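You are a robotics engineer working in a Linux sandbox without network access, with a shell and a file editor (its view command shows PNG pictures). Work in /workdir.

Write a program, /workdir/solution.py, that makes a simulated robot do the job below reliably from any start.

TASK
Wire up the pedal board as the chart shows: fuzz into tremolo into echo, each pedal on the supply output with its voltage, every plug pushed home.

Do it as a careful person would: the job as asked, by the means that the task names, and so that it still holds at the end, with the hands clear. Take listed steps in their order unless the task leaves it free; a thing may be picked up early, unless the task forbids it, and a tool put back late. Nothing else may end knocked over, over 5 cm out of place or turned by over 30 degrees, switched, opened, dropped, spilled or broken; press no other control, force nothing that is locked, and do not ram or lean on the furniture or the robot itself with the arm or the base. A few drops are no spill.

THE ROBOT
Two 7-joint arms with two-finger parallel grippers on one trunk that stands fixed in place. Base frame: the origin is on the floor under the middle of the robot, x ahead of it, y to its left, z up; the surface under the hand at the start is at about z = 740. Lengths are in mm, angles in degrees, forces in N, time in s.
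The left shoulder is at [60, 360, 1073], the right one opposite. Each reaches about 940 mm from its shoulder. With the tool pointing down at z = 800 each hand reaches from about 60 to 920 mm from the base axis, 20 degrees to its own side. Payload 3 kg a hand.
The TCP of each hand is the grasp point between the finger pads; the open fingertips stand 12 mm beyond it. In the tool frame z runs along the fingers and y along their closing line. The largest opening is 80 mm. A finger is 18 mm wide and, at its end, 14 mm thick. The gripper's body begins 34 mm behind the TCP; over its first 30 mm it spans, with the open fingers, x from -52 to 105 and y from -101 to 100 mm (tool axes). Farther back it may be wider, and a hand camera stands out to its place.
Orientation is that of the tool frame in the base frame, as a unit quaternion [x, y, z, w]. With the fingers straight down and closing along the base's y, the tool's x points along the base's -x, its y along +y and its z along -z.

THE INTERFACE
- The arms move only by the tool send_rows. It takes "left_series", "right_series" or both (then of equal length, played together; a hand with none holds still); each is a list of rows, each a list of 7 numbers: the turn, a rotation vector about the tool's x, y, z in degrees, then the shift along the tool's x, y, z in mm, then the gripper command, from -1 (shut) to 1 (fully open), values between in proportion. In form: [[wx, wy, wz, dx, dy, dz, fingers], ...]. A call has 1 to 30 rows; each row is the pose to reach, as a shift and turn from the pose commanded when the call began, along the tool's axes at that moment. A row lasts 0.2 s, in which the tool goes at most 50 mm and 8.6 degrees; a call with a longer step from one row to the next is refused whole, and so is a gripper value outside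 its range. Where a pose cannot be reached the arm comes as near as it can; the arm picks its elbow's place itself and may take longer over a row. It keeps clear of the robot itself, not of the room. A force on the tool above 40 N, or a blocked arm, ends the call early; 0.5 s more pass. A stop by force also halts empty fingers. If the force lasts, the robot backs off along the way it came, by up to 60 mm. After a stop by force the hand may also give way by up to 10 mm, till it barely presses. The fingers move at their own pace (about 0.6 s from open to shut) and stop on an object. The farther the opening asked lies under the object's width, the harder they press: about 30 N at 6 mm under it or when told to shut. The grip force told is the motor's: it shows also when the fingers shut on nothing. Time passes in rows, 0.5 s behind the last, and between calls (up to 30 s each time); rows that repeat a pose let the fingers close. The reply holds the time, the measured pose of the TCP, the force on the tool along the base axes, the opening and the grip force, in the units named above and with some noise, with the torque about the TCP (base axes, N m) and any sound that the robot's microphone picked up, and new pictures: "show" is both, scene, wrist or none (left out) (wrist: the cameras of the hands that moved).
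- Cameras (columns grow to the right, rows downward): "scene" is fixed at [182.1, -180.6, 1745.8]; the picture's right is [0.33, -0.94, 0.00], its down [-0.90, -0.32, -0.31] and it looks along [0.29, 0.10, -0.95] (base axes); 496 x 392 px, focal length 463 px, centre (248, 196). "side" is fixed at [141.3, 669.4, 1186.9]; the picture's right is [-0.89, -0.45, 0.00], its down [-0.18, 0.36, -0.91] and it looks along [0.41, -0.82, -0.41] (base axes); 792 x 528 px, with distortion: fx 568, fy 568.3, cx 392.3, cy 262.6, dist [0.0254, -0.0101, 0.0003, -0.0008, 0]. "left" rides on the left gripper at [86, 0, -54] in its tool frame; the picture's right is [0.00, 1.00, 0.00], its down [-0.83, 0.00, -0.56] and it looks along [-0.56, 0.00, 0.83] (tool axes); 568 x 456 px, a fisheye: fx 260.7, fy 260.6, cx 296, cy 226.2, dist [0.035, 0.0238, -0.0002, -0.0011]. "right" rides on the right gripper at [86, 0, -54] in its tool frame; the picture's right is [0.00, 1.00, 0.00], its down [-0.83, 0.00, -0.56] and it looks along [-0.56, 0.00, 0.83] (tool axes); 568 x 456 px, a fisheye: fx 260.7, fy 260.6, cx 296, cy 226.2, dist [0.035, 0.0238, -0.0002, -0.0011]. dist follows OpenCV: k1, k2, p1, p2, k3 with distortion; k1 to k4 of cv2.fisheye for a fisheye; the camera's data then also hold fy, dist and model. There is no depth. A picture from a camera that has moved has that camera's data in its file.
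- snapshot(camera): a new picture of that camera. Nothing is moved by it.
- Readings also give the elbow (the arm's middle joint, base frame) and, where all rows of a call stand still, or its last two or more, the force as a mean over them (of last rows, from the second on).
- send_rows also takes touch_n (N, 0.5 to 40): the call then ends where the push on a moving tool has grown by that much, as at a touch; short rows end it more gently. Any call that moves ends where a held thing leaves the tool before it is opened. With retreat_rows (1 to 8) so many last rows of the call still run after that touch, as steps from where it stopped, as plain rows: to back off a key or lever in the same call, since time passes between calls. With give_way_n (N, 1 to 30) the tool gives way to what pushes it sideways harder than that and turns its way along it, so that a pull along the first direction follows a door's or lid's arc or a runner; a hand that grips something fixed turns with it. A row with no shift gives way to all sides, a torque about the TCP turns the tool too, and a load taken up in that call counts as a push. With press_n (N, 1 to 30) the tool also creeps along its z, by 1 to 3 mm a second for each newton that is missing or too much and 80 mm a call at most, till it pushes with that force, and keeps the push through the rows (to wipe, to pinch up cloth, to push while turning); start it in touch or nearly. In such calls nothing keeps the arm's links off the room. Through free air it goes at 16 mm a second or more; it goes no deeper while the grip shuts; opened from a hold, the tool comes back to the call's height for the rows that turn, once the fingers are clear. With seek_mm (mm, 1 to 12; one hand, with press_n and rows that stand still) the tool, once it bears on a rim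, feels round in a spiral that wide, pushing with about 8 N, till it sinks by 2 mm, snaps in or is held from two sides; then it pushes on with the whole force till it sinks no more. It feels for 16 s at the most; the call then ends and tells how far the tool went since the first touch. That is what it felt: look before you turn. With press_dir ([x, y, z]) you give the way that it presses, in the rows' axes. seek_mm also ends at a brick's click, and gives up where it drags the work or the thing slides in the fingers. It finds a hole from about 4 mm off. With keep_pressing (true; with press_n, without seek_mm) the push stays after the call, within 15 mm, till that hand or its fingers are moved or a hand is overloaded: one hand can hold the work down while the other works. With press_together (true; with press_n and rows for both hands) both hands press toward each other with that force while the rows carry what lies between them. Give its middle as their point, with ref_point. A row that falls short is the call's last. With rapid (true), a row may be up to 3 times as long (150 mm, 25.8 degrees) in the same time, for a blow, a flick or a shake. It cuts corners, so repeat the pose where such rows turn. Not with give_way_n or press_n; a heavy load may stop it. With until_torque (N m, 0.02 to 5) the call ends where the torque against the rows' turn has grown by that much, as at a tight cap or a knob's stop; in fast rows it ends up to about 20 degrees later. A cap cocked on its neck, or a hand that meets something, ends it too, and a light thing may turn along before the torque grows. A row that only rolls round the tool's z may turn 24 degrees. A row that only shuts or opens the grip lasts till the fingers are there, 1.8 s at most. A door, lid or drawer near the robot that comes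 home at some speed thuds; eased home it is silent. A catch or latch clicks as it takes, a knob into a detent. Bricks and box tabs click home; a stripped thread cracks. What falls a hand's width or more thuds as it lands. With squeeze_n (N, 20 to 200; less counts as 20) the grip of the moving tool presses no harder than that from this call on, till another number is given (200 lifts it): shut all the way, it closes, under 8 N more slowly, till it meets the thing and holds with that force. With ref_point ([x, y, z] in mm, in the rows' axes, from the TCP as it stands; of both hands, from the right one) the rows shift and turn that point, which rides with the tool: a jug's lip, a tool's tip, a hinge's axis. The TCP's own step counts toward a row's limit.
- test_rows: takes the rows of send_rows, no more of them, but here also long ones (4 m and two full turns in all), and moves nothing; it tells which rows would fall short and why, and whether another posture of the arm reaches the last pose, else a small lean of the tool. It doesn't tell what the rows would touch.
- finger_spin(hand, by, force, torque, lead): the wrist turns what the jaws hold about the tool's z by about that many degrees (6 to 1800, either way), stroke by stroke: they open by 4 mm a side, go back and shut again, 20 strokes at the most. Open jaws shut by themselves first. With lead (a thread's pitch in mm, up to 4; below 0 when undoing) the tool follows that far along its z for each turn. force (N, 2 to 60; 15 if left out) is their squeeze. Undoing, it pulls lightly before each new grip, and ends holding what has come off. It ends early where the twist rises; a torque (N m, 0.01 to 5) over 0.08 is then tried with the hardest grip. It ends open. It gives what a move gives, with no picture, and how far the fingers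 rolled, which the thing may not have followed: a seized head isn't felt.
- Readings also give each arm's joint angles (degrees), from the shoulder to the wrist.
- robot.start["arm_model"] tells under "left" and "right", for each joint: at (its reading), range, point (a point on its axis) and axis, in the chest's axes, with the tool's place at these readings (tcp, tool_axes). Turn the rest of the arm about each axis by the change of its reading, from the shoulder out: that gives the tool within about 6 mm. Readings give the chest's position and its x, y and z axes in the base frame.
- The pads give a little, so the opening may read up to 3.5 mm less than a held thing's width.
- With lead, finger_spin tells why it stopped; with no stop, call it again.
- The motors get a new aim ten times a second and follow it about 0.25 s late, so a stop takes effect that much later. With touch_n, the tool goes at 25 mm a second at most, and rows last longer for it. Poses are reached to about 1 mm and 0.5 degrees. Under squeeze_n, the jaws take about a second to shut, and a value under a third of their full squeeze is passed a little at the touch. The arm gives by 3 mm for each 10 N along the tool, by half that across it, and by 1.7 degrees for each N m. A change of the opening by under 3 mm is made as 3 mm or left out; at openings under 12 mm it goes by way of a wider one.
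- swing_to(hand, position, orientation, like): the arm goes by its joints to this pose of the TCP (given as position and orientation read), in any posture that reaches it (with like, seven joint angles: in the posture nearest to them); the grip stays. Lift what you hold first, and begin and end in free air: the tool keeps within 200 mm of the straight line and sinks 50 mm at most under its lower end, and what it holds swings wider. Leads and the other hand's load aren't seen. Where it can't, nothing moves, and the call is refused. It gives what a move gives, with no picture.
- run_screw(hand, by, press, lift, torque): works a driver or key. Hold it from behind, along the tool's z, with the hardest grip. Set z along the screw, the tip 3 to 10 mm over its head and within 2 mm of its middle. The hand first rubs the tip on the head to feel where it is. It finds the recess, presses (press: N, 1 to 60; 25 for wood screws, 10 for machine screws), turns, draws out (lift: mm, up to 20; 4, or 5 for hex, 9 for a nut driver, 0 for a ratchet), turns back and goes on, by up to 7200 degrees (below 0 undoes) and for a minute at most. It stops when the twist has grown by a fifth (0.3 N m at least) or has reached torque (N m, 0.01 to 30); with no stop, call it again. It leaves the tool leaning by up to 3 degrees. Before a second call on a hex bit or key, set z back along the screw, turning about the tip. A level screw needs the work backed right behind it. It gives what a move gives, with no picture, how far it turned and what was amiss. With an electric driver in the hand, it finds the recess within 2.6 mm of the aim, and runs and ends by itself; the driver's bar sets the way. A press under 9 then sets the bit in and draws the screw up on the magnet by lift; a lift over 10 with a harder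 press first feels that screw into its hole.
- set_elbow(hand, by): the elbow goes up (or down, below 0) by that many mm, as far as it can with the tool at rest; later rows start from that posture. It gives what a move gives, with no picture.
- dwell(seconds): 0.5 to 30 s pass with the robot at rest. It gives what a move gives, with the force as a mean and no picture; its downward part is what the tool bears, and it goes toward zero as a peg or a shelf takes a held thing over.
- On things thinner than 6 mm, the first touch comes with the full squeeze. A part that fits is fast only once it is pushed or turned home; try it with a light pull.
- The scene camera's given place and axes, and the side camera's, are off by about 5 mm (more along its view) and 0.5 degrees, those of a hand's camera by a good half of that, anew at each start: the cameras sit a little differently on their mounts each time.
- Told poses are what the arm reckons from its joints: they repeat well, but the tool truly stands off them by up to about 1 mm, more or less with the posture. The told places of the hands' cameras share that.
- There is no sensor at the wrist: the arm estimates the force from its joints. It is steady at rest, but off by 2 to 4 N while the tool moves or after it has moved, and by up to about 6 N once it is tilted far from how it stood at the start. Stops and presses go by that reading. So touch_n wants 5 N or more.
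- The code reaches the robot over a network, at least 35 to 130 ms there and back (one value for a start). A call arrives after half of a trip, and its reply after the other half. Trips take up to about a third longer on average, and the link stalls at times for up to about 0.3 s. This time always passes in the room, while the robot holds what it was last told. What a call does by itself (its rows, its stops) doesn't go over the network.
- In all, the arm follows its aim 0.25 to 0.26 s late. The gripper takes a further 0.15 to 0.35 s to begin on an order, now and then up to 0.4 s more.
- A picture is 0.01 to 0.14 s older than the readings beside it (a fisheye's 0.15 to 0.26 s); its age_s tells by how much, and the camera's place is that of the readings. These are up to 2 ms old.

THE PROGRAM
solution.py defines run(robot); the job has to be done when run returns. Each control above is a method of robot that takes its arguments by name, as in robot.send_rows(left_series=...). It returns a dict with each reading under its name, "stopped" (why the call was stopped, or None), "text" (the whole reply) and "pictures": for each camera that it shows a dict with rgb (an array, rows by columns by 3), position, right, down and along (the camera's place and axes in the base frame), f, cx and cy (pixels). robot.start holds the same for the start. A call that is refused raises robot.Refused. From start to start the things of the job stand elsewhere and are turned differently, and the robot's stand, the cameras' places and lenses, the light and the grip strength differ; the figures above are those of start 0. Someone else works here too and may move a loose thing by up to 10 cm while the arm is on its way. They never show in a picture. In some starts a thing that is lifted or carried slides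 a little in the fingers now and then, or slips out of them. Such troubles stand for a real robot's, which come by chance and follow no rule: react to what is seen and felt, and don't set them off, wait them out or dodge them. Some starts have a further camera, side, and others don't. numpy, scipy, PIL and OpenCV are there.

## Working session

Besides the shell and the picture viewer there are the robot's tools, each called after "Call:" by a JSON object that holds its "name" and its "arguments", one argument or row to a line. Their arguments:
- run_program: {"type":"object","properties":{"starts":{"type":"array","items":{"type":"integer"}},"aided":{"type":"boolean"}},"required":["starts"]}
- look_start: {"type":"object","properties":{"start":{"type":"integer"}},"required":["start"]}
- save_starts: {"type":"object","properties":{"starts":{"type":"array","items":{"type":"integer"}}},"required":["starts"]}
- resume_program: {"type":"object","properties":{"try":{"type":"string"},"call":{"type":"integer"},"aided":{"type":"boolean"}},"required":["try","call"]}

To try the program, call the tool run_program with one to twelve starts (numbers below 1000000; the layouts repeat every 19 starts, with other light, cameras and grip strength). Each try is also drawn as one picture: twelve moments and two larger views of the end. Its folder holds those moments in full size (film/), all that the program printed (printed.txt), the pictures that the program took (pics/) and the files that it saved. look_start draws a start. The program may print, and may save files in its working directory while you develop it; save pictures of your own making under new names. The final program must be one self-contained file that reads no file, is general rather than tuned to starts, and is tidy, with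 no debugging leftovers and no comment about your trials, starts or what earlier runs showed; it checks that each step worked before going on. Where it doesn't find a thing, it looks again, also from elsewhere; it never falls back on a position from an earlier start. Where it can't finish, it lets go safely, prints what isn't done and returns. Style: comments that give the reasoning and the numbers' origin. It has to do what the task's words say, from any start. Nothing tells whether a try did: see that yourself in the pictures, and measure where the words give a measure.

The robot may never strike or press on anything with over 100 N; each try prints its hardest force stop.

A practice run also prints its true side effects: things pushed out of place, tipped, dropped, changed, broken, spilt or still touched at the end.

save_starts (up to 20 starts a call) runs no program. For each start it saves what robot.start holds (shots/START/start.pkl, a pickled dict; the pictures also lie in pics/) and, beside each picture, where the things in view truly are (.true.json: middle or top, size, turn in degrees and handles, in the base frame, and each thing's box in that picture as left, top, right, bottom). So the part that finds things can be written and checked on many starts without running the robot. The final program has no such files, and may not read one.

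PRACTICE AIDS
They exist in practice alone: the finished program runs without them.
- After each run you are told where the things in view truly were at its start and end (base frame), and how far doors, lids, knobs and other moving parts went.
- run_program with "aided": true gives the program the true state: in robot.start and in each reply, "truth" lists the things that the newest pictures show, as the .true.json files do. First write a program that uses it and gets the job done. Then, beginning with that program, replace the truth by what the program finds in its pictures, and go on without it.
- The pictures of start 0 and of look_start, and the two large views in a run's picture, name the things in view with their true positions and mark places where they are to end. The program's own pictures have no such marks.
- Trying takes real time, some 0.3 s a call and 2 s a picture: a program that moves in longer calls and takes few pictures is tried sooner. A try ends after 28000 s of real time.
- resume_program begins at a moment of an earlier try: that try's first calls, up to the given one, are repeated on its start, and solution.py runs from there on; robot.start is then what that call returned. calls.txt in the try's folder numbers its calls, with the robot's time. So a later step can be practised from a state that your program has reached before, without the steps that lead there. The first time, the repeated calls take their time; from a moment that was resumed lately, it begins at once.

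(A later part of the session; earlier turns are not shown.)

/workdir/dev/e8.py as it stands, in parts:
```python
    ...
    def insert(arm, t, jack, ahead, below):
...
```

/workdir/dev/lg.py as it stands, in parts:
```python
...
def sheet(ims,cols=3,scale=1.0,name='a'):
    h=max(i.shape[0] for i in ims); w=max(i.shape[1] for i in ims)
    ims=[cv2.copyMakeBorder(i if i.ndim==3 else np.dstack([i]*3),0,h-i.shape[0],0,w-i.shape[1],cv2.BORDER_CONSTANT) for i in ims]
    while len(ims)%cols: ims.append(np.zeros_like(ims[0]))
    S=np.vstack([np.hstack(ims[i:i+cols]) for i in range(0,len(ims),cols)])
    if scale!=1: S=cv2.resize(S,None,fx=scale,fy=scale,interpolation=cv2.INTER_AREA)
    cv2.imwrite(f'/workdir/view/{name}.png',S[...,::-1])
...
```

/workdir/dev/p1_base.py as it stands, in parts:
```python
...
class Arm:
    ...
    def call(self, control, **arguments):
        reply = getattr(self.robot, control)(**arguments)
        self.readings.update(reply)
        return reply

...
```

Call:
{"name": "run_program", "arguments": {
  "starts": [0,1,2,3,4,5],
  "aided": true
}}

```text
start 0: the program ran to its end; ended at 1239 s after 441 calls; force stops 0; side effects: none; picture: runs/011_start0/film.png
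truly, at the start (base frame, mm): red patch lead middle [476.0, 98.0, 743.0]; red patch plug middle [442.0, 233.0, 746.0], turned -175.0 degrees; red patch plug middle [482.0, 237.0, 746.0], turned -175.0 degrees; red patch lead middle [364.0, 89.0, 744.0]; red patch plug middle [332.0, 224.0, 746.0], turned -176.0 degrees; red patch plug middle [373.0, 226.0, 747.0], turned 180.0 degrees; black power lead middle [540.0, -428.0, 742.0]; black power plug middle [402.0, -443.0, 745.0], turned -96.0 degrees; black power plug middle [406.0, -403.0, 745.0], turned -96.0 degrees; black power lead middle [462.0, -304.0, 742.0]; black power plug middle [347.0, -363.0, 745.0], turned -74.0 degrees; black power plug middle [336.0, -325.0, 745.0], turned -74.0 degrees; black power lead middle [481.0, -11.0, 744.0]; black power plug middle [459.0, 125.0, 745.0], turned 177.0 degrees; black power plug middle [508.0, 126.0, 745.0], turned 177.0 degrees; pedal board middle [612.0, -6.0, 780.0], turned -86.0 degrees
truly, at the end (base frame, mm): red patch lead middle [449.0, -77.0, 757.0]; red patch plug middle [551.0, -92.0, 780.0], turned 94.0 degrees; red patch plug middle [555.0, -139.0, 780.0], turned -86.0 degrees; red patch lead middle [471.0, -70.0, 774.0]; red patch plug middle [538.0, 80.0, 780.0], turned 95.0 degrees; red patch plug middle [558.0, -201.0, 780.0], turned 94.0 degrees; black power lead middle [443.0, 60.0, 763.0]; black power plug middle [519.0, 190.0, 780.0], turned 93.0 degrees; black power plug middle [539.0, -61.0, 780.0], turned 95.0 degrees; black power lead middle [462.0, -304.0, 742.0]; black power plug middle [347.0, -363.0, 745.0], turned -74.0 degrees; black power plug middle [336.0, -325.0, 745.0], turned -74.0 degrees; black power lead middle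 [471.0, 33.0, 756.0]; black power plug middle [520.0, 158.0, 780.0], turned 96.0 degrees; black power plug middle [511.0, 123.0, 745.0], turned 172.0 degrees
the right hand did not arrive: out of reach
no loose plug is in sight and within reach
no loose plug is in sight and within reach
no loose plug is in sight and within reach
no loose plug is in sight and within reach
no loose plug is in sight and within reach
no loose plug is in sight and within reach
no loose plug is in sight and within reach
no loose plug is in sight and within reach
plugged 7 clock 1233 pics 194 calls 439

start 1: the program ran to its end; ended at 2317 s after 847 calls; force stops 0; side effects: none; picture: runs/011_start1/film.png
truly, at the start (base frame, mm): red patch lead middle [524.0, -144.0, 744.0]; red patch plug middle [500.0, -7.0, 746.0], turned -180.0 degrees; red patch plug middle [541.0, -7.0, 747.0], turned 176.0 degrees; red patch lead middle [428.0, -109.0, 744.0]; red patch plug middle [426.0, 30.0, 746.0], turned 171.0 degrees; red patch plug middle [468.0, 24.0, 747.0], turned 167.0 degrees; black power lead middle [632.0, -567.0, 743.0]; black power plug middle [496.0, -594.0, 745.0], turned -91.0 degrees; black power plug middle [497.0, -555.0, 745.0], turned -87.0 degrees; black power lead middle [568.0, -550.0, 743.0]; black power plug middle [448.0, -501.0, 745.0], turned -123.0 degrees; black power plug middle [470.0, -468.0, 745.0], turned -123.0 degrees; black power lead middle [647.0, -176.0, 742.0]; black power plug middle [577.0, -57.0, 745.0], turned -158.0 degrees; black power plug middle [614.0, -42.0, 745.0], turned -158.0 degrees; pedal board middle [732.0, -139.0, 780.0], turned -96.0 degrees
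truly, at the end (base frame, mm): red patch lead middle [532.0, -270.0, 756.0]; red patch plug middle [655.0, -216.0, 780.0], turned 85.0 degrees; red patch plug middle [651.0, -263.0, 780.0], turned 84.0 degrees; red patch lead middle [584.0, -186.0, 773.0]; red patch plug middle [668.0, -44.0, 780.0], turned 85.0 degrees; red patch plug middle [644.0, -325.0, 780.0], turned 85.0 degrees; black power lead middle [598.0, -111.0, 778.0]; black power plug middle [666.0, 35.0, 780.0], turned 87.0 degrees; black power plug middle [655.0, -75.0, 780.0], turned 87.0 degrees; black power lead middle [607.0, -235.0, 778.0]; black power plug middle [559.0, -96.0, 749.0], turned 102.0 degrees; black power plug middle [638.0, -293.0, 781.0], turned -92.0 degrees; black power lead middle [628.0, -69.0, 757.0]; black power plug middle [669.0, 67.0, 780.0], turned 84.0 degrees; black power plug middle [646.0, -184.0, 780.0], turned 85.0 degrees
the fingers came down on something
the power plug is no longer where it lay
the power plug is no longer where it lay
plugged 10 clock 2311 pics 303 calls 844

start 2: the program ran to its end; ended at 851 s after 343 calls; force stops 0; side effects: none; picture: runs/011_start2/film.png
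truly, at the start (base frame, mm): red patch lead middle [521.0, -94.0, 744.0]; red patch plug middle [498.0, 43.0, 746.0], turned -180.0 degrees; red patch plug middle [540.0, 43.0, 746.0], turned 180.0 degrees; red patch lead middle [392.0, -82.0, 738.0]; red patch plug middle [416.0, 51.0, 746.0], turned 167.0 degrees; red patch plug middle [456.0, 42.0, 746.0], turned 167.0 degrees; black power lead middle [723.0, -479.0, 742.0]; black power plug middle [592.0, -526.0, 745.0], turned -82.0 degrees; black power plug middle [587.0, -486.0, 745.0], turned -82.0 degrees; black power lead middle [615.0, -366.0, 742.0]; black power plug middle [505.0, -435.0, 745.0], turned -69.0 degrees; black power plug middle [491.0, -397.0, 745.0], turned -69.0 degrees; black power lead middle [552.0, -112.0, 743.0]; black power plug middle [576.0, 25.0, 745.0], turned 159.0 degrees; black power plug middle [613.0, 11.0, 745.0], turned 159.0 degrees; pedal board middle [740.0, -92.0, 780.0], turned -82.0 degrees
truly, at the end (base frame, mm): red patch lead middle [565.0, -197.0, 764.0]; red patch plug middle [686.0, -182.0, 780.0], turned 98.0 degrees; red patch plug middle [693.0, -229.0, 780.0], turned 98.0 degrees; red patch lead middle [598.0, -169.0, 771.0]; red patch plug middle [661.0, -12.0, 780.0], turned 98.0 degrees; red patch plug middle [702.0, -290.0, 780.0], turned 98.0 degrees; black power lead middle [584.0, -64.0, 775.0]; black power plug middle [640.0, 65.0, 780.0], turned -82.0 degrees; black power plug middle [656.0, -44.0, 780.0], turned 98.0 degrees; black power lead middle [571.0, -140.0, 756.0]; black power plug middle [644.0, 34.0, 779.0], turned 93.0 degrees; black power plug middle [686.0, -261.0, 779.0], turned 91.0 degrees; black power lead middle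 [587.0, -87.0, 757.0]; black power plug middle [635.0, 97.0, 780.0], turned -78.0 degrees; black power plug middle [671.0, -152.0, 780.0], turned 101.0 degrees
plugged 10 clock 847 pics 125 calls 341

start 3: the program ran to its end; ended at 996 s after 385 calls; force stops 0; side effects: none; picture: runs/011_start3/film.png
truly, at the start (base frame, mm): red patch lead middle [474.0, -44.0, 744.0]; red patch plug middle [450.0, 93.0, 746.0], turned -180.0 degrees; red patch plug middle [492.0, 93.0, 747.0], turned 175.0 degrees; red patch lead middle [369.0, -125.0, 744.0]; red patch plug middle [369.0, 14.0, 746.0], turned 170.0 degrees; red patch plug middle [411.0, 7.0, 747.0], turned 166.0 degrees; black power lead middle [688.0, -446.0, 742.0]; black power plug middle [549.0, -457.0, 745.0], turned -98.0 degrees; black power plug middle [555.0, -419.0, 745.0], turned 83.0 degrees; black power lead middle [530.0, -380.0, 742.0]; black power plug middle [401.0, -396.0, 745.0], turned -96.0 degrees; black power plug middle [405.0, -357.0, 745.0], turned -96.0 degrees; black power lead middle [592.0, -13.0, 742.0]; black power plug middle [527.0, 109.0, 745.0], turned -160.0 degrees; black power plug middle [565.0, 123.0, 745.0], turned -160.0 degrees; pedal board middle [695.0, 23.0, 780.0], turned -95.0 degrees
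truly, at the end (base frame, mm): red patch lead middle [511.0, -124.0, 758.0]; red patch plug middle [623.0, -53.0, 780.0], turned 86.0 degrees; red patch plug middle [618.0, -100.0, 780.0], turned 85.0 degrees; red patch lead middle [511.0, -14.0, 762.0]; red patch plug middle [636.0, 119.0, 780.0], turned 86.0 degrees; red patch plug middle [615.0, -162.0, 780.0], turned 85.0 degrees; black power lead middle [493.0, 141.0, 754.0]; black power plug middle [632.0, 198.0, 780.0], turned 85.0 degrees; black power plug middle [618.0, 89.0, 778.0], turned 73.0 degrees; black power lead middle [557.0, 14.0, 773.0]; black power plug middle [629.0, 167.0, 780.0], turned -95.0 degrees; black power plug middle [607.0, -130.0, 780.0], turned 86.0 degrees; black power lead middle [600.0, 95.0, 759.0]; black power plug middle [634.0, 230.0, 780.0], turned 85.0 degrees; black power plug middle [615.0, -21.0, 780.0], turned 86.0 degrees
plugged 10 clock 991 pics 121 calls 383

start 4: the program ran to its end; ended at 908 s after 370 calls; force stops 0; side effects: none; picture: runs/011_start4/film.png
truly, at the start (base frame, mm): red patch lead middle [405.0, -2.0, 745.0]; red patch plug middle [417.0, 137.0, 746.0], turned 166.0 degrees; red patch plug middle [458.0, 126.0, 747.0], turned 161.0 degrees; red patch lead middle [385.0, -146.0, 744.0]; red patch plug middle [322.0, -24.0, 746.0], turned -163.0 degrees; red patch plug middle [356.0, -11.0, 747.0], turned -161.0 degrees; black power lead middle [480.0, -555.0, 742.0]; black power plug middle [345.0, -524.0, 745.0], turned -115.0 degrees; black power plug middle [362.0, -488.0, 745.0], turned -115.0 degrees; black power lead middle [494.0, -401.0, 742.0]; black power plug middle [368.0, -432.0, 745.0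], turned -88.0 degrees; black power plug middle [367.0, -392.0, 745.0], turned -88.0 degrees; black power lead middle [535.0, -128.0, 747.0]; black power plug middle [471.0, -5.0, 745.0], turned -163.0 degrees; black power plug middle [510.0, 7.0, 745.0], turned -163.0 degrees; pedal board middle [632.0, -35.0, 780.0], turned -84.0 degrees
truly, at the end (base frame, mm): red patch lead middle [470.0, -122.0, 759.0]; red patch plug middle [587.0, -125.0, 780.0], turned 99.0 degrees; red patch plug middle [592.0, -172.0, 780.0], turned 98.0 degrees; red patch lead middle [469.0, -117.0, 767.0]; red patch plug middle [567.0, -268.0, 747.0], turned 88.0 degrees; red patch plug middle [561.0, 45.0, 780.0], turned 97.0 degrees; black power lead middle [478.0, -60.0, 765.0]; black power plug middle [544.0, 90.0, 780.0], turned 102.0 degrees; black power plug middle [588.0, -204.0, 780.0], turned 101.0 degrees; black power lead middle [439.0, 41.0, 760.0]; black power plug middle [540.0, 122.0, 780.0], turned 96.0 degrees; black power plug middle [556.0, 13.0, 780.0], turned 97.0 degrees; black power lead middle [434.0, 10.0, 757.0]; black power plug middle [535.0, 153.0, 780.0], turned 98.0 degrees; black power plug middle [573.0, -96.0, 780.0], turned 98.0 degrees
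plugged 10 clock 902 pics 127 calls 367

start 5: the program ran to its end; ended at 849 s after 361 calls; force stops 0; side effects: none; picture: runs/011_start5/film.png
truly, at the start (base frame, mm): red patch lead middle [470.0, -44.0, 745.0]; red patch plug middle [449.0, 93.0, 746.0], turned -180.0 degrees; red patch plug middle [491.0, 93.0, 747.0], turned 177.0 degrees; red patch lead middle [441.0, 55.0, 744.0]; red patch plug middle [404.0, 189.0, 746.0], turned -174.0 degrees; red patch plug middle [446.0, 193.0, 746.0], turned -174.0 degrees; black power lead middle [636.0, -412.0, 743.0]; black power plug middle [513.0, -475.0, 745.0], turned -73.0 degrees; black power plug middle [501.0, -437.0, 745.0], turned -73.0 degrees; black power lead middle [631.0, -342.0, 742.0]; black power plug middle [515.0, -398.0, 745.0], turned -75.0 degrees; black power plug middle [505.0, -360.0, 745.0], turned -75.0 degrees; black power lead middle [614.0, 64.0, 742.0]; black power plug middle [534.0, 176.0, 745.0], turned -153.0 degrees; black power plug middle [570.0, 195.0, 745.0], turned -153.0 degrees; pedal board middle [670.0, -38.0, 780.0], turned -89.0 degrees
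truly, at the end (base frame, mm): red patch lead middle [522.0, -100.0, 768.0]; red patch plug middle [606.0, 49.0, 780.0], turned 94.0 degrees; red patch plug middle [618.0, -232.0, 780.0], turned 92.0 degrees; red patch lead middle [487.0, -121.0, 766.0]; red patch plug middle [615.0, -123.0, 780.0], turned 92.0 degrees; red patch plug middle [605.0, -171.0, 780.0], turned 92.0 degrees; black power lead middle [506.0, -62.0, 767.0]; black power plug middle [593.0, 95.0, 781.0], turned 101.0 degrees; black power plug middle [604.0, -201.0, 779.0], turned 80.0 degrees; black power lead middle [482.0, 39.0, 764.0]; black power plug middle [590.0, 127.0, 780.0], turned -90.0 degrees; black power plug middle [596.0, 17.0, 780.0], turned 94.0 degrees; black power lead middle [542.0, 16.0, 761.0]; black power plug middle [589.0, 159.0, 780.0], turned 93.0 degrees; black power plug middle [603.0, -92.0, 780.0], turned 94.0 degrees
plugged 10 clock 844 pics 122 calls 359
```

```bash
cd /workdir; grep -v -E "option|identify|^      call.*(sank|snap)" runs/011_start2/out.txt | cut -c1-210 | head -150
```

```text
left calibrated [675.  -96.2 739.9] 7.9 [20.6 40.1  3.6 -2.  -1.1  0.7] 12
    elbow left [ 18.  -37.6 -52.9 143.8 -32.3  65.  -13.2] [-39.3 -22.5   0.  145.8   0.1  56.6 -39.1]
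      -> [-37.8 -22.5  -1.5 145.8  -0.3  56.7 -38.9]
right calibrated [676.1 -95.7 739.9] 7.9 [ 18.4  -5.6 -23.2   1.1   0.7   1.1] 12
SURVEY 77 pic 24 board [676.2 -95.8] 7.9 a (-198,171,70) (-235,185,70) | o (-156,-374,179) (-155,-414,179) | a (-156,166,83) (-114,160,82) | o (-238,-276,-167) (-229,-315,-166) | o (-41,126,61) (-76,145,62) ext
  MOVE 103 right plug in patch (-156,169,82) -> fuzz OUT cost 0.0 along -15.0 slant 0 lean 0.0 
    grasp short -0.0 width 11.5 force [-0.1  0.1 -1.4] [-7.6  0.5  7.3] yaw 0 tilt 90
    pre [-6.7  0.3  7.1] yaw -1 tilt 91 11.5 [-0.1  1.2 -2.6] [ 15.   34.8   1.6 115.1  -1.8  29.8   9.7]
    seek depth 23.8 off [-6.2 -0.5 -0.4] it sank and bears again, or is held from two 
      push -0.7 F 9.1  
      push 2.4 F 9.5  
      push 4.4 F 9.8 snap 
    RESULT fuzz OUT True [-1.8 -0.4  0.1]
SURVEY 150 pic 32 board [675.8 -95.7] 7.9 a (-197,171,69) (-235,184,69) | o (-155,-374,179) (-155,-414,179) | a (-120,110,70) | o (-238,-275,-169) (-229,-315,-168) | o (-40,125,61) (-76,145,62) extra []
  MOVE 158 right lay aside patch (-121,110,71) -> tremolo IN cost 5.0 along 29.0 slant 0 lean 0.0 
    grasp short -0.3 width 5.0 force [-0.3  1.4  0. ] [ -4.5 -29.9   8.6] yaw -10 tilt 90
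    lay at (-132,132,60)
SURVEY 190 pic 37 board [676.1 -95.8] 7.9 a (-198,171,69) (-236,185,70) | o (-155,-374,179) (-155,-414,179) | a (-137,128,81) | o (-238,-275,-169) (-229,-315,-168) | o (-41,126,61) (-76,145,62) extra []
  MOVE 198 right plug in patch (-137,132,82) -> tremolo IN cost 0.0 along -15.0 slant 0 lean 0.0 
    grasp short -0.6 width 11.5 force [-0.4  0.5  0.6] [-6.8  0.3  7.6] yaw 0 tilt 90
    pre [-6.7  0.5  7.2] yaw 0 tilt 90 11.5 [-1.1  1.7 -0.6] [  9.8  34.3   2.1 116.2  -2.2  29.7   5.4]
    seek depth 24.4 off [-5.6 -0.3 -0.4] it sank and bears again, or is held from two 
      push -0.7 F 10.9  
      push 1.5 F 10.4  
      push 3.9 F 8.6  
      push 5.9 F 10.7 snap 
    RESULT tremolo IN True [-0.   0.1  0.1]
SURVEY 246 pic 45 board [676.2 -96.2] 8.0 a (-197,171,69) (-235,186,69) | o (-156,-373,179) (-156,-413,179) | o (-239,-275,-169) (-230,-314,-168) | o (-52,100,64) (-92,116,70) extra []
  MOVE 255 right plug in power (-91,120,70) -> supply 9 V cost 0.9 along -15.0 slant -15 lean 10.0 
    grasp short 0.0 width 8.3 force [-0.9  0.  -1.8] [ 2.9  0.1 10.3] yaw -8 tilt 88
    pre [ 2.7 -0.2  9.4] yaw -7 tilt 89 8.3 [-1.4  1.2 -1. ] [40.6 48.4 -1.  91.1 -8.7 32.  38.9]
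    seek depth 5.3 off [-4.2 -0.5 -0.2] it sank and bears again, or is held from two 
      push 0.8 F 6.1 snap 
    RESULT supply 9 V True [-1.3 -0.2  0.1]
SURVEY 301 pic 53 board [676.4 -96.1] 8.0 a (-197,171,69) (-235,186,69) | o (-157,-373,179) (-157,-413,179) | o (-239,-275,-169) (-231,-314,-168) | o (-52,90,81) extra []
  MOVE 308 right sweep power (-51,91,81) -> fuzz 9 V cost 4.9 along -13.0 slant -90 lean 20.0 [-74.   0.   0.]
SURVEY 333 pic 58 board [676.6 -95.9] 8.0 a (-198,171,69) (-236,185,69) | o (-157,-374,179) (-156,-413,179) | o (-239,-275,-169) (-230,-314,-168) | o (-128,85,115) extra []
  MOVE 341 right plug in power (-130,87,116) -> fuzz 9 V cost 2.2 along -15.0 slant 15 lean 0.0 
    grasp short 0.3 width 8.3 force [ 0.9  2.4 -0.8] [0.2 0.5 9.5] yaw 3 tilt 89
    pre [ 0.1 -0.   8.6] yaw 3 tilt 89 8.3 [-0.7  1.5 -1.9] [ 18.5  37.7   0.6 108.9  -0.3  33.5  11.3]
    seek depth 7.4 off [-2.1 -0.5  0.4] it sank and bears again, or is held from two 
      push 0.1 F 6.9  
      push 2.0 F 10.0 snap 
    RESULT fuzz 9 V True [-0.5 -1.   1.1]
SURVEY 392 pic 66 board [676.5 -95.7] 8.0 a (-198,171,69) (-236,185,69) | o (-157,-374,179) (-157,-414,179) | o (-239,-275,-169) (-231,-314,-168) extra []
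  MOVE 402 right plug in patch (-234,189,69) -> echo IN cost 0.0 along -15.0 slant 0 lean 0.0 
    grasp short 0.7 width 11.4 force [1.  2.3 0.1] [-5.7 -0.1  8.7] yaw 1 tilt 90
    pre [-5.   0.5  8.4] yaw 0 tilt 90 11.4 [-0.1  1.9 -2.9] [ 28.4  41.    3.5 103.1  -3.9  36.1  26.2]
    seek depth 24.9 off [-5.1 -0.7 -0.5] it sank and bears again, or is held from two 
      push -0.4 F 8.4  
      push 1.7 F 8.1  
      push 4.6 F 7.4  
      push 6.0 F 10.5 snap 
    RESULT echo IN True [-1.1 -0.1  0.1]
SURVEY 449 pic 74 board [676.5 -95.9] 8.0 a (-189,182,118) | o (-156,-373,179) (-156,-413,179) | o (-239,-275,-168) (-230,-314,-168) extra []
  MOVE 458 right plug in patch (-191,185,117) -> tremolo OUT cost 0.0 along -15.0 slant 0 lean 0.0 
    grasp short 0.3 width 11.4 force [ 1.1 -0.1  0.5] [-7.2  0.1  8.4] yaw 0 tilt 90
    pre [-7.2  0.7  8.2] yaw 0 tilt 90 11.4 [-0.7  2.1 -1.7] [  3.5  34.1   2.4 116.4  -1.9  29.5  -0.9]
    seek depth 23.1 off [-6.9 -0.5 -0.1] it sank and bears again, or is held from two 
      push -0.5 F 9.4  
      push 2.3 F 8.9  
      push 4.5 F 8.1  
      push 6.3 F 9.2 snap 
    RESULT tremolo OUT True [ 0.3 -0.9  0.1]
SURVEY 526 pic 86 board [677.4 -96.2] 8.2 o (-158,-373,179) (-159,-413,179) | o (-240,-274,-167) (-232,-313,-166) extra ['(-128,-59,135)']
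  MOVE 544 right plug in power (-161,-373,-179) -> echo 12 V cost 0.0 along -15.0 slant 0 lean 0.0 
    grasp short -0.5 width 8.3 force [ 0.3  0.2 -0.8] [ 1.  -0.   8.6] yaw -2 tilt 91
    pre [0.6 0.1 8.4] yaw -1 tilt 91 8.3 [-0.8  0.6 -2. ] [ 32.9  42.1  -4.7 100.8   5.2  37.5  17.4]
    seek depth 11.9 off [ 2.4 -0.7 -0.4] it sank and bears again, or is held from two snap
    RESULT echo 12 V True [-1.4 -0.7  0.1]
SURVEY 595 pic 94 board [677.6 -95.9] 8.2 o (-151,-393,-83) | o (-241,-275,-168) (-232,-314,-168) extra []
  MOVE 602 right plug in power (-150,-396,-83) -> supply 12 V cost 0.0 along -15.0 slant 0 lean 0.0 
    grasp short -0.3 width 8.3 force [-1.2  1.9 -0.3] [1.2 0.3 8.8] yaw 0 tilt 90
    pre [1.2 0.2 8.8] yaw 0 tilt 90 8.3 [-0.5  1.3 -0.5] [38.9 48.7 -2.3 88.   2.3 43.3 27.4]
    seek depth 10.0 off [ 0.5 -0.7 -0.4] it sank and bears again, or is held from two 
      push 0.6 F 3.9  
      push 0.7 F 9.7  
      push 2.7 F 12.2 snap 
    RESULT supply 12 V True [-0.7 -0.6  0.1]
    elbow right [ -4.2 -25.7 -33.1 144.2 -16.   58.9 -26.4] [-39.  -21.6  -0.  144.7  -0.   56.9 -39.3]
      -> [-37.6 -21.6  -1.5 144.6  -0.4  56.9 -39.1]
SURVEY 674 pic 106 board [677.9 -95.9] 8.2 o (-241,-274,-167) (-232,-313,-167) extra ['(-129,-60,136)', '(-93,-66,-128)', '(86,530,-56)']
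  MOVE 691 right plug in power (-243,-275,-167) -> tremolo 18 V cost 0.0 along -15.0 slant 0 lean 0.0 
    grasp short 0.4 width 8.3 force [ 0.7  1.7 -0.8] [ 1.3 -0.8  9.5] yaw 2 tilt 90
    pre [1.1 0.2 9.5] yaw -8 tilt 92 8.3 [ 0.4  1.2 -0.9] [  8.8  36.5   0.2 111.3  -0.2  32.1   1.1]
    seek depth 7.8 off [-1.7  0.  -1.1] it sank and bears again, or is held from two 
      push 1.2 F 4.6 snap 
    RESULT tremolo 18 V True [-1.5  0.2 -0.9]
SURVEY 763 pic 118 board [677.6 -96. ] 8.1 o (-232,-313,-169) extra ['(-129,-61,137)']
  MOVE 781 right plug in power (-234,-314,-169) -> supply 18 V cost 0.0 along -15.0 slant 0 lean 0.0 
    grasp short 0.1 width 8.3 force [-0.9  2.1 -1.3] [ 1.  -0.1  9.2] yaw 0 tilt 90
    pre [0.8 0.6 9.6] yaw -7 tilt 92 8.3 [0.3 2.6 0. ] [29.3 46.6  6.1 92.3 -6.6 41.3 30.2]
    seek depth 11.0 off [ 1.5 -0.5 -0.8] it sank and bears again, or is held from two snap
    RESULT supply 18 V True [-1.6  0.2 -0.9]
FINAL [('supply 18 V', array([-1.6,  0.2, -0.9])), ('echo IN', array([-1.6, -0.8,  0.1])), ('supply 12 V', array([-1.1, -0.6,  0.1])), ('supply 9 V', array([-1.5, -0.2,  0.1]))]
FINAL [('fuzz 9 V', array([-1.2,  0.2,  0.1])), ('echo 12 V', array([-0.7, -0.8,  0.1]))]
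FINAL [('tremolo IN', array([-0.7, -0.1,  0.1])), ('fuzz OUT', array([-1. , -0.6,  0.1])), ('tremolo OUT', array([-0.5,  0.2,  0.1])), ('tremolo 18 V', array([-1.8,  0.2, -0.9]))]
```

View /workdir/runs/011_start2/film.png

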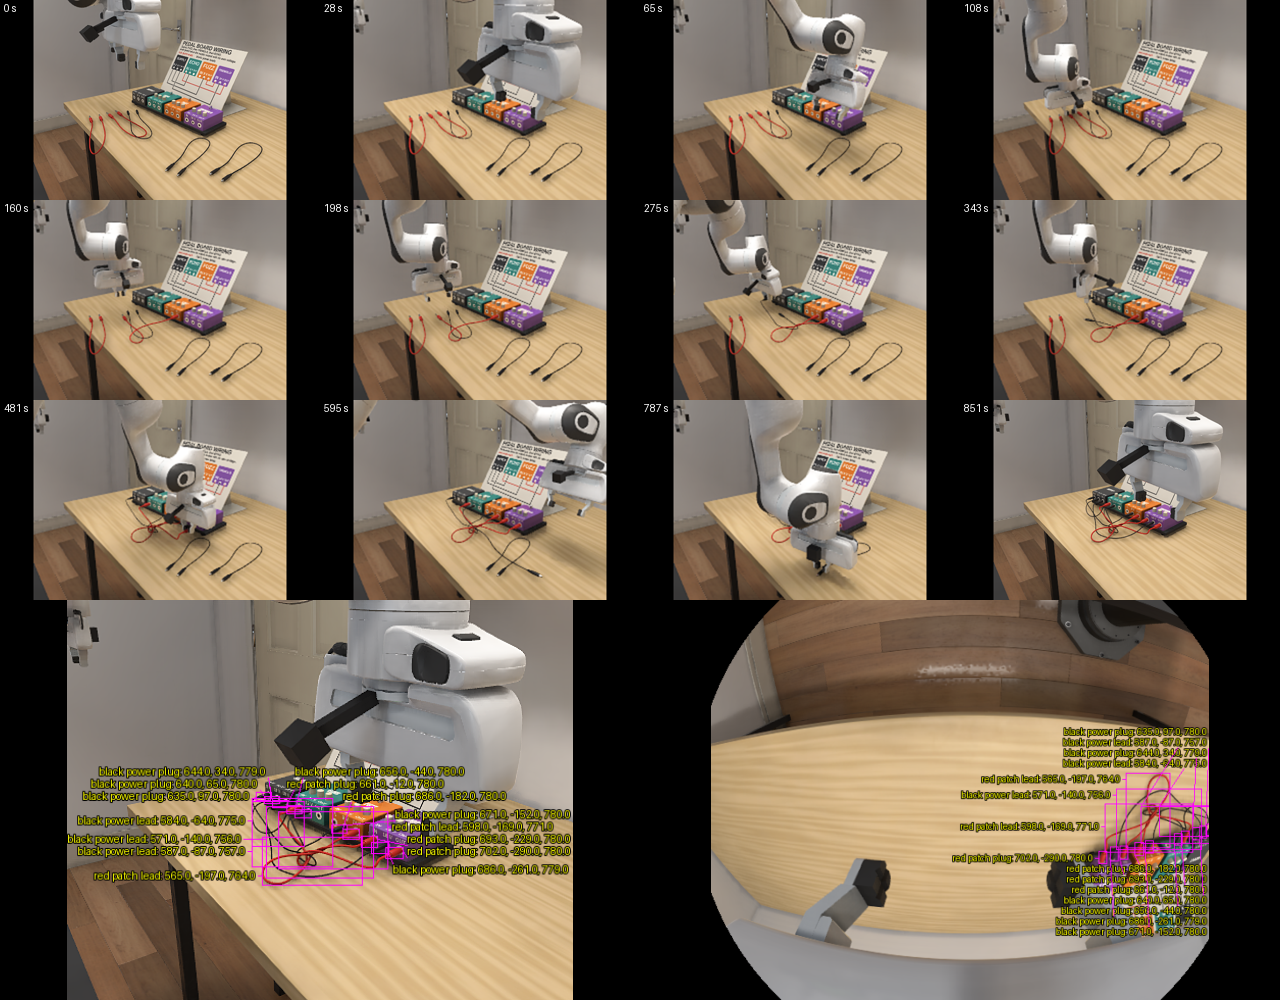

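```bash
cd /workdir; tail -3 runs/011_start2/calls.txt | cut -c1-200; cat > dev/v.sh <<'E'
grep -v -E "option|identify|^      call.*(sank|snap)|elbow|  ->|calibrated" /workdir/runs/$1/out.txt | sed -e 's/it sank and bears again, or is held from two/sank/; s/array//g' | cut -c1-${2:-190}
E
sh dev/v.sh 011_start0 | grep -E "SURVEY|MOVE|TROUBLE|RESULT|lay|call" | head -42; echo; sh dev/v.sh 011_start4 | grep -A12 "tremolo OUT cost"
```

```text
341 846.7 s send_rows
342 847.9 s send_rows
343 851.2 s send_rows
SURVEY 79 pic 24 board [546.9  -6.4] 4.4 a (-45,250,90) (-85,249,90) | o (-242,-343,-167) (-249,-304,-168) | a (-155,248,87) (-195,248,89) | o (-76,149,81) -? | o (-192,-421,170) (-184,-382,
  TROUBLE the right hand did not arrive: out of reach
SURVEY 133 pic 32 board [546.6  -6.1] 4.4 a (-44,250,90) (-84,250,91) | o (-249,-304,-168) (-241,-343,-167) | a (-154,248,87) (-195,249,89) | o (-27,147,82) (-76,150,82) | o (-192,-421,170) 
  MOVE 149 left plug in patch (-85,253,90) -> fuzz OUT cost 1.0 along -15.0 slant 0 lean 0.0 
    RESULT fuzz OUT True [-0.7  0.7  0.4]
SURVEY 203 pic 40 board [547.6  -7. ] 4.4 a (-72,165,67) | o (-250,-304,-169) (-242,-343,-168) | a (-155,250,87) (-196,250,89) | o (-26,148,81) (-92,140,73) | o (-193,-421,170) (-185,-381,17
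  MOVE 213 right lay aside patch (-72,167,67) -> tremolo IN cost 6.1 along -15.0 slant -30 lean 10.0 
    lay at (-87,207,30)
SURVEY 247 pic 45 board [547.   -6.4] 4.4 a (-91,213,57) | o (-249,-304,-169) (-241,-343,-168) | a (-154,250,85) (-198,250,89) | o (-27,147,82) (-147,148,111) | o (-192,-421,170) (-185,-382,
  MOVE 257 right plug in patch (-89,216,57) -> tremolo IN cost 0.4 along -15.0 slant 0 lean 10.0 
    RESULT tremolo IN True [ 0.3  0.2 -0.1]
SURVEY 303 pic 53 board [545.9  -6.7] 4.3 o (-248,-304,-169) (-240,-343,-168) | a (-151,237,84) (-196,250,90) | o (-26,147,81) (-134,90,73) | o (-191,-421,169) (-184,-382,170) extra []
  MOVE 316 right sweep power (-134,89,73) -> supply 9 V cost 4.3 along -13.0 slant -90 lean 0.0 [-33.2   7.2   0. ]
SURVEY 358 pic 62 board [546.6  -6.4] 4.3 o (-249,-304,-168) (-241,-343,-167) | a (-145,235,68) (-193,248,80) | o (-27,148,81) (-169,99,92) | o (-191,-421,170) (-184,-382,170) extra ['(-132,
  MOVE 376 left sweep power (-169,96,94) -> supply 9 V cost 4.0 along -13.0 slant 65 lean 0.0 [32.7 -9.2  0. ]
SURVEY 413 pic 67 board [547.8  -7.1] 4.3 o (-250,-304,-168) (-242,-343,-168) | a (-149,231,84) (-194,249,81) | o (-27,148,81) (-137,95,75) | o (-193,-421,170) (-186,-382,170) extra []
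  MOVE 423 right sweep power (-139,94,75) -> supply 9 V cost 4.5 along -13.0 slant -90 lean 0.0 [-33.5   5.9   0. ]
SURVEY 465 pic 76 board [546.8  -6.4] 4.4 o (-249,-304,-168) (-241,-343,-167) | a (-141,227,65) (-193,247,77) | o (-27,148,81) (-172,100,95) | o (-192,-421,170) (-184,-382,170) extra ['(-131
  MOVE 482 left sweep power (-171,98,97) -> supply 9 V cost 4.0 along -13.0 slant 65 lean 0.0 [33.1 -7.9  0. ]
SURVEY 520 pic 81 board [548.   -7.1] 4.3 o (-250,-304,-168) (-243,-343,-168) | a (-146,225,84) (-194,248,79) | o (-27,148,81) (-141,99,79) | o (-193,-421,170) (-186,-381,170) extra []
  MOVE 530 right sweep power (-143,98,80) -> supply 9 V cost 4.4 along -13.0 slant -90 lean 0.0 [-33.8   3.3   0. ]
SURVEY 553 pic 86 board [546.8  -6.3] 4.3 o (-248,-305,-169) (-241,-344,-168) | a (-139,221,62) (-193,248,77) | o (-27,148,82) (-176,99,97) | o (-192,-422,170) (-184,-382,169) extra []
  MOVE 564 right plug in power (-185,-382,170) -> fuzz 9 V cost 0.0 along -15.0 slant 0 lean 0.0 
    RESULT fuzz 9 V True [-0.2  0.1  0.9]
SURVEY 622 pic 94 board [546.8  -6.3] 4.4 o (-249,-304,-169) (-241,-343,-168) | a (-138,220,62) (-193,248,77) | o (-27,147,81) (-176,99,97) | o (-191,-438,-107) extra []
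  MOVE 631 right plug in power (-191,-439,-107) -> supply 9 V cost 0.0 along -15.0 slant 0 lean 0.0 
    RESULT supply 9 V True [ 0.  -0.1 -0.1]
SURVEY 681 pic 102 board [546.8  -6.5] 4.4 o (-249,-304,-168) (-241,-343,-168) | a (-139,221,62) (-193,248,77) | o (-27,148,81) (-176,99,97) extra []
  MOVE 694 right plug in patch (-192,251,77) -> echo IN cost 0.0 along -15.0 slant 0 lean 0.0 
    RESULT echo IN True [ 0.  -0.1 -0.1]
SURVEY 741 pic 110 board [546.9  -6.5] 4.4 o (-249,-304,-169) (-241,-343,-168) | a (-140,200,59) | o (-27,147,82) (-175,99,96) extra []
  MOVE 751 right plug in patch (-139,205,60) -> tremolo OUT cost 0.0 along -15.0 slant 0 lean 0.0 
    RESULT tremolo OUT False [ 0.5 -0.1 -0.1]
SURVEY 798 pic 118 board [547.6  -6.6] 4.6 o (-251,-303,-169) (-244,-342,-169) | o (-27,148,81) (-172,101,99) extra []
  MOVE 807 right lay aside power (-173,100,100) -> supply 12 V cost 4.0 along -15.0 slant 30 lean 0.0 
    lay at (-187,132,120)
SURVEY 864 pic 127 board [548.   -6.4] 4.6 o (-251,-303,-168) (-244,-342,-168) | o (-27,147,81) (-183,138,100) extra ['(-114,-86,-49)']
  MOVE 883 left plug in power (-183,138,100) -> supply 12 V cost 0.5 along -15.0 slant 15 lean 0.0 
    RESULT supply 12 V True [-1.3  1.5  0.4]
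SURVEY 948 pic 135 board [549.2  -6.2] 4.4 o (-252,-304,-168) (-244,-343,-168) | o (-24,145,77)0.65 extra []
  TROUBLE no loose plug is in sight and within reach
SURVEY 981 pic 143 board [548.2  -5.9] 4.4 o (-251,-304,-168) (-243,-343,-167) | o (-24,145,77) extra []

  MOVE 783 left plug in patch (-191,141,115) -> tremolo OUT cost 0.0 along -15.0 slant 0 lean 0.0 
    grasp short -0.1 width 11.5 force [ 0.2 -0.3  1.3] [-6.4  0.1  7. ] yaw -15 tilt 84
    pre [-6.3  0.1  7.2] yaw -16 tilt 84 11.5 [-0.9 -1.5 -0.8] [ 65.6  63.8 -22.8  64.2  24.7  56.3  47.2]
    seek depth 14.3 off [-15.7  -0.7   1.9] t sank and bears again, or is held from two  
      push -3.1 F 9.3  
      push -0.1 F 8.8  
      push 1.7 F 8.6  
      push 4.1 F 8.9  
    RESULT tremolo OUT False [-4.6 -5.7 -2.7]
SURVEY 846 pic 120 board [577.9 -38.3] 8.6 a (-231,26,124) extra []
  MOVE 858 right plug in patch (-232,28,122) -> echo IN cost 0.0 along -15.0 slant 0 lean 0.0 
    grasp short -0.2 width 11.5 force [-0.8  0.4  2.3] [-5.4  0.2  6.6] yaw 0 tilt 90
    pre [-7.8 -0.9  7.2] yaw 0 tilt 90 11.5 [-1.9  0.1  0.9] [ 52.3  35.9 -10.6 113.9  13.1  31.4  24. ]
```

```bash
cd /workdir; cat > dev/sc.py <<'E'
import sys,glob,cv2,numpy as np
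sys.path.insert(0,'/workdir/dev'); from lg import sheet
ims=[]
for spec in sys.argv[1].split(','):
    if ':' in spec: run,spec=spec.split(':')
    im=cv2.imread(f'/workdir/runs/{run}/scene{int(spec):03d}.jpg')[...,::-1]
    hid=(abs(im.astype(int)-[90,90,130]).sum(2)<30)
    im=np.ascontiguousarray(im); cv2.putText(im,f'{run} {spec}',(5,20),0,0.7,(255,255,0),2); ims.append(im)
sheet(ims,int(sys.argv[2]) if len(sys.argv)>2 else 2,float(sys.argv[3]) if len(sys.argv)>3 else 0.55)
E
python3 dev/sc.py 011_start0:40,53,62,118,135,011_start4:120 2 0.5; cp view/a.png view/b.png; sh dev/v.sh 011_start0 | grep -A8 "MOVE 751"; sh dev/v.sh 011_start1 | grep -E "SURVEY|MOVE|TROUBLE|RESULT|lay|call" | cut -c1-150 | sed -e 's/board \[[^]]*\] [-0-9.]* //' | tail -n +12 | head -75
```

```text
  MOVE 751 right plug in patch (-139,205,60) -> tremolo OUT cost 0.0 along -15.0 slant 0 lean 0.0 
    grasp short 0.2 width 11.5 force [-0.5  0.   1.2] [-6.4 -0.1  8.4] yaw 0 tilt 90
    pre [-6.6  0.   8.8] yaw 0 tilt 90 11.5 [ 0.2  0.7 -0.4] [ 32.3  22.  -11.1 140.7  13.   18.4   5.3]
    seek depth 25.4 off [-4.6 -0.2 -0.2] sank 
      push -2.2 F 10.7  
      push 1.4 F 9.6  
      push 4.1 F 7.0  
      push 6.3 F 8.4  
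    RESULT tremolo OUT False [ 0.5 -0.1 -0.1]
    RESULT fuzz OUT True [-0.9  0.1  0.6]
SURVEY 334 pic 53 a (-133,88,72) | o (-198,-387,153) (-180,-352,153) | a (-218,134,85) (-259,136,87) | o (-142,-483,-174) (
  MOVE 342 right plug in patch (-135,88,73) -> tremolo IN cost 0.0 along -15.0 slant 0 lean 0.0 
    RESULT tremolo IN True [0.2 0.1 0.6]
SURVEY 388 pic 61 o (-194,-388,153) (-175,-353,152) | a (-216,133,85) (-258,135,88) | o (-137,-483,-174) (-141,-444,-174) e
  MOVE 396 right plug in patch (-257,139,87) -> echo IN cost 0.0 along -15.0 slant 0 lean 0.0 
    RESULT echo IN True [-1.5 -0.1  0.6]
SURVEY 443 pic 69 o (-194,-388,153) (-176,-353,152) | a (-156,182,94) | o (-139,-483,-174) (-141,-444,-174) extra []
  MOVE 452 right plug in patch (-157,186,94) -> tremolo OUT cost 0.0 along -15.0 slant 0 lean 0.0 
    RESULT tremolo OUT True [-1.9 -0.8  0.6]
SURVEY 501 pic 77 o (-194,-388,153) (-176,-352,153) | o (-138,-483,-174) (-141,-443,-174) extra []
  MOVE 511 right plug in power (-140,-483,-174) -> supply 12 V cost 0.0 along -15.0 slant 0 lean 0.0 
    RESULT supply 12 V True [ 0.9 -0.3  1.6]
SURVEY 564 pic 85 o (-194,-328,-99) (-173,-292,-82) | o (-190,-261,-103)0.67 extra []
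  MOVE 577 right sweep power (-190,-261,-103) -> echo 12 V cost 7.6 along -13.0 slant -90 lean 0.0 [ 32.1 -11.2   0. ]
SURVEY 605 pic 90 o (-192,-324,-124) (-152,-295,-86) | o (-166,-270,-103)0.70 extra []
  MOVE 618 right sweep power (-167,-270,-103) -> echo 12 V cost 7.6 along -13.0 slant -90 lean 0.0 [ 32.1 -11.2   0. ]
SURVEY 646 pic 95 o (-164,-325,-125) (-126,-296,-88) | o (-138,-274,-104)0.60 extra []
  MOVE 655 right sweep power (-138,-273,-104) -> echo 12 V cost 4.4 along -13.0 slant 115 lean 0.0 [-33.9  -2.5   0. ]
SURVEY 680 pic 100 o (-159,-338,-88) (-153,-299,-87) | o (-167,-274,-107) extra []
  MOVE 692 right sweep power (-168,-275,-104) -> echo 12 V cost 7.6 along -13.0 slant -90 lean 0.0 [ 31.9 -11.6   0. ]
SURVEY 720 pic 105 o (-158,-332,-116) (-124,-297,-84) | o (-140,-278,-106)0.66 extra []
  MOVE 730 right sweep power (-140,-279,-102) -> echo 12 V cost 4.7 along -26.0 slant 115 lean 0.0 [-33.8  -3.8   0. ]
SURVEY 754 pic 110 o (-153,-343,-84) (-148,-297,-80) | o (-168,-281,-103) extra []
  MOVE 769 right sweep power (-168,-284,-100) -> echo 12 V cost 7.6 along -13.0 slant -90 lean 0.0 [32.6 -9.5  0. ]
SURVEY 808 pic 115 o (-151,-339,-110) (-120,-295,-80) | o (-138,-283,-103)0.65 extra []
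  MOVE 818 right sweep power (-139,-283,-101) -> echo 12 V cost 4.7 along -26.0 slant 115 lean 0.0 [-33.7  -4.7   0. ]
SURVEY 842 pic 120 o (-146,-347,-79) (-147,-299,-81) | o (-168,-287,-106) extra []
  MOVE 854 right sweep power (-168,-288,-104) -> echo 12 V cost 7.6 along -13.0 slant -90 lean 0.0 [ 31.8 -12.    0. ]
SURVEY 882 pic 125 o (-148,-343,-107) (-120,-295,-79) | o (-140,-294,-106)0.69 extra []
  MOVE 891 right sweep power (-140,-295,-104) -> echo 12 V cost 5.1 along -26.0 slant 115 lean 0.0 [-33.9  -3.    0. ]
SURVEY 915 pic 130 o (-151,-343,-81) (-151,-297,-83) | o (-171,-295,-107) extra []
  MOVE 928 right sweep power (-171,-295,-107) -> echo 12 V cost 7.6 along -13.0 slant -90 lean 0.0 [ 31.1 -13.7   0. ]
SURVEY 955 pic 135 o (-145,-342,-105) (-120,-294,-78) | o (-141,-303,-107)0.68 extra []
  MOVE 966 right sweep power (-142,-303,-106) -> echo 12 V cost 7.6 along -13.0 slant -90 lean 0.0 [ 31.5 -12.9   0. ]
SURVEY 994 pic 140 o (-100,-346,-89) (-90,-292,-67) | o (-106,-308,-91) extra []
  MOVE 1007 right sweep power (-107,-308,-91) -> echo 12 V cost 7.6 along -13.0 slant -90 lean 0.0 [33.7 -4.1  0. ]
SURVEY 1058 pic 149 o (-59,-337,-79) (-59,-282,-55) | o (-73,-301,-80)0.67 extra []
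  MOVE 1077 right sweep power (-73,-301,-81) -> echo 12 V cost 7.6 along -13.0 slant -90 lean 0.0 [34.   1.8  0. ]
SURVEY 1127 pic 158 o (-22,-324,-70) (-33,-267,-47) | o (-42,-290,-70)0.66 extra []
  MOVE 1145 right sweep power (-41,-290,-70) -> echo 12 V cost 20.4 along 4.75 slant 115 lean 0.0 [-26.5 -21.3   0. ]
      call 436 send_rows t 1154.3  | stopped in row 7 (right hand): the force on the tool changed by as much as was asked; the commanded pose now lies
  TROUBLE the fingers came down on something
SURVEY 1186 pic 167 o (-21,-323,-68) (-34,-267,-48) | o (-43,-290,-72)0.64 extra []
  MOVE 1199 right sweep power (-43,-290,-71) -> echo 12 V cost 23.2 along -26.0 slant 115 lean 10.0 [-27.1 -20.6   0. ]
SURVEY 1224 pic 172 o (-37,-327,-48) (-60,-290,-53)0.68 | o (-72,-312,-77) extra []
  MOVE 1237 right sweep power (-72,-313,-75) -> echo 12 V cost 7.6 along -13.0 slant -90 lean 0.0 [33.6  5.   0. ]
SURVEY 1287 pic 181 o (-24,-323,-66) (-34,-277,-49) | o (-44,-300,-73)0.62 extra []
  MOVE 1304 right sweep power (-44,-301,-71) -> echo 12 V cost 30.0 along -26.0 slant 115 lean 0.0 [-27.1 -20.6   0. ]
SURVEY 1330 pic 186 o (-53,-340,-63) (-65,-301,-61) | o (-79,-322,-85) extra []
  MOVE 1343 right sweep power (-80,-322,-86) -> echo 12 V cost 7.6 along -13.0 slant -90 lean 0.0 [34.  -1.3  0. ]
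SURVEY 1371 pic 191 o (-28,-331,-64) (-47,-314,-76) | o (-37,-289,-51) extra []
  MOVE 1382 right lay aside power (-37,-291,-54) -> echo 12 V cost 6.7 along -34.0 slant 165 lean 20.0 
    lay at (-199,-154,-90)
SURVEY 1417 pic 196 o (-33,-326,-56) (-221,-170,-114) | o (-194,-160,-84) extra []
  MOVE 1428 right sweep power (-194,-160,-84) -> echo 12 V cost 4.9 along -26.0 slant -115 lean 0.0 [ 30.8 -14.4   0. ]
SURVEY 1455 pic 201 o (-35,-325,-56) (-195,-187,-107) | o (-169,-174,-79) extra []
  MOVE 1468 right lay aside power (-169,-173,-79) -> echo 12 V cost 7.4 along -34.0 slant -15 lean 0.0 
    lay at (-127,-127,-30)
SURVEY 1506 pic 206 o (-37,-318,-58) (-125,-152,-51) | o (-123,-127,-26)0.59 extra []
  MOVE 1520 right sweep power (-122,-127,-22) -> echo 12 V cost 5.7 along -26.0 slant -115 lean 0.0 [27.3 20.2  0. ]
SURVEY 1572 pic 215 o (-38,-319,-58) (-102,-142,-49) | o (-102,-114,-21)0.59 extra ['(-187,-74,-54)']
  MOVE 1585 left sweep power (-97,-116,-17) -> echo 12 V cost 6.3 along -26.0 slant -115 lean 0.0 [25.3 22.8  0. ]
SURVEY 1620 pic 220 o (-41,-312,-57) (-94,-92,-12)0.58 | o (-196,-55,152)0.48 extra []
  MOVE 1635 right plug in power (-194,-55,150) -> echo 12 V cost 2.0 along -15.0 slant 0 lean 0.0 
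    lay at (-192,-92,150)
SURVEY 1689 pic 229 o (-44,-310,-57) (-93,-96,37)0.68 | o (-196,-90,146)0.65 extra ['(-164,-44,135)']
  TROUBLE the power plug is no longer where it lay
SURVEY 1750 pic 238 o (-43,-309,-57) (-90,-94,37)0.70 | o (-196,-91,148)0.61 extra ['(-164,-44,135)']
  TROUBLE the power plug is no longer where it lay
SURVEY 1813 pic 247 o (-43,-310,-56) (-92,-96,36) | o (-197,-90,147)0.61 extra ['(-165,-43,135)']
  MOVE 1822 left lay aside power (-200,-89,149) -> echo 12 V cost 4.1 along -15.0 slant -30 lean 0.0 
    lay at (-212,-112,150)
SURVEY 1874 pic 252 o (-44,-308,-61) (-150,-58,106) | o (-123,-95,63) extra []
  MOVE 1883 right lay aside power (-122,-93,64) -> echo 12 V cost 6.6 along -22.0 slant 15 lean -10.0 
```

View /workdir/view/b.png

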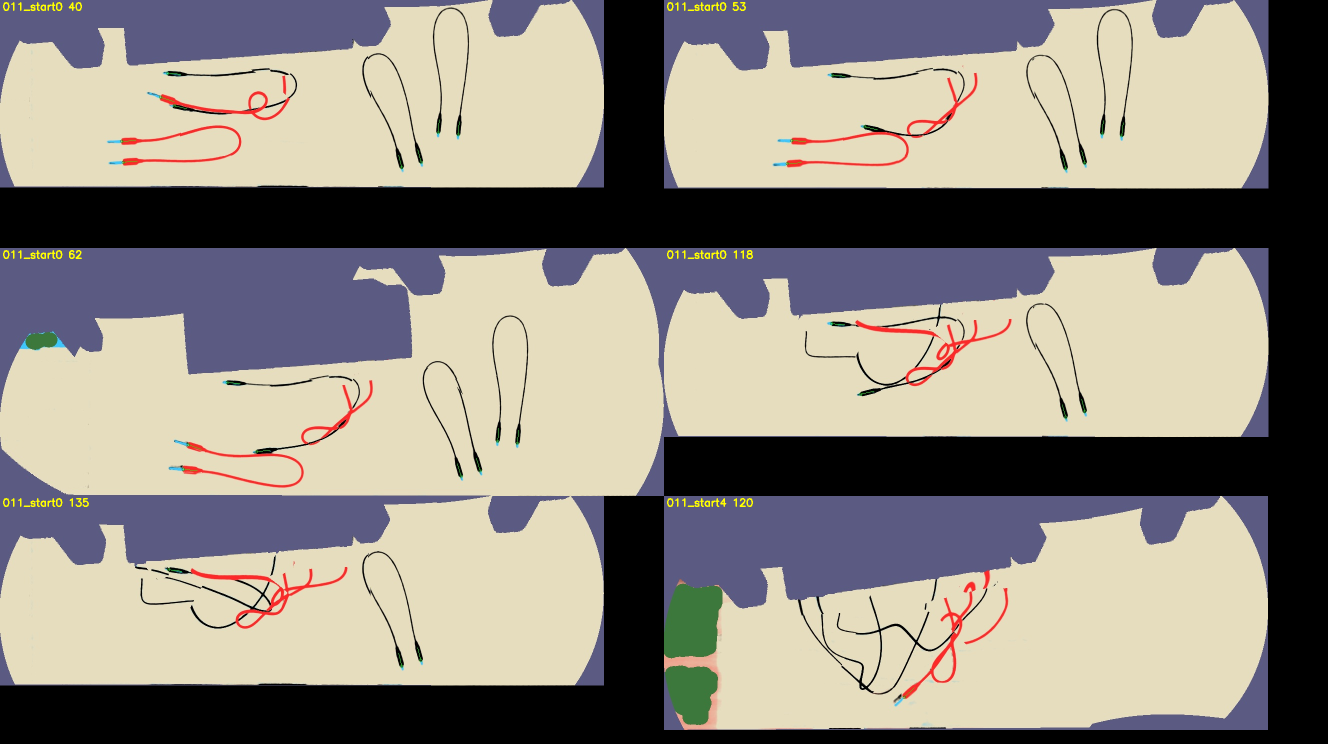

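```bash
cd /workdir; python3 dev/lg.py 011_start4 | tr -d "'" | cut -c1-2600 | grep -o "(1[012][0-9], [a-z]*, ., [0-9]*)" | tr '\n' ' '; python3 dev/lg.py 011_start4 112,114,115,124,125,126 3 0.8
```

```text
(100, survey, r, 279) (101, survey, r, 280) (102, survey, r, 281) (103, close, r, 285) (104, board, r, 297) (105, survey, r, 298) (106, survey, r, 299) (107, survey, r, 300) (108, survey, r, 301) (109, survey, r, 302) (110, survey, r, 303) (111, survey, l, 307) (112, close, l, 312) (113, jack, l, 321) (114, pre, l, 325) (115, in, l, 334) (116, board, l, 335) (117, survey, l, 336) (118, survey, l, 337) (119, survey, r, 340) (120, close, r, 344) (121, jack, r, 352) (122, pre, r, 356) (123, in, r, 364) (124, final, r, 365) (125, final, r, 366) (126, final, r, 367) 
```

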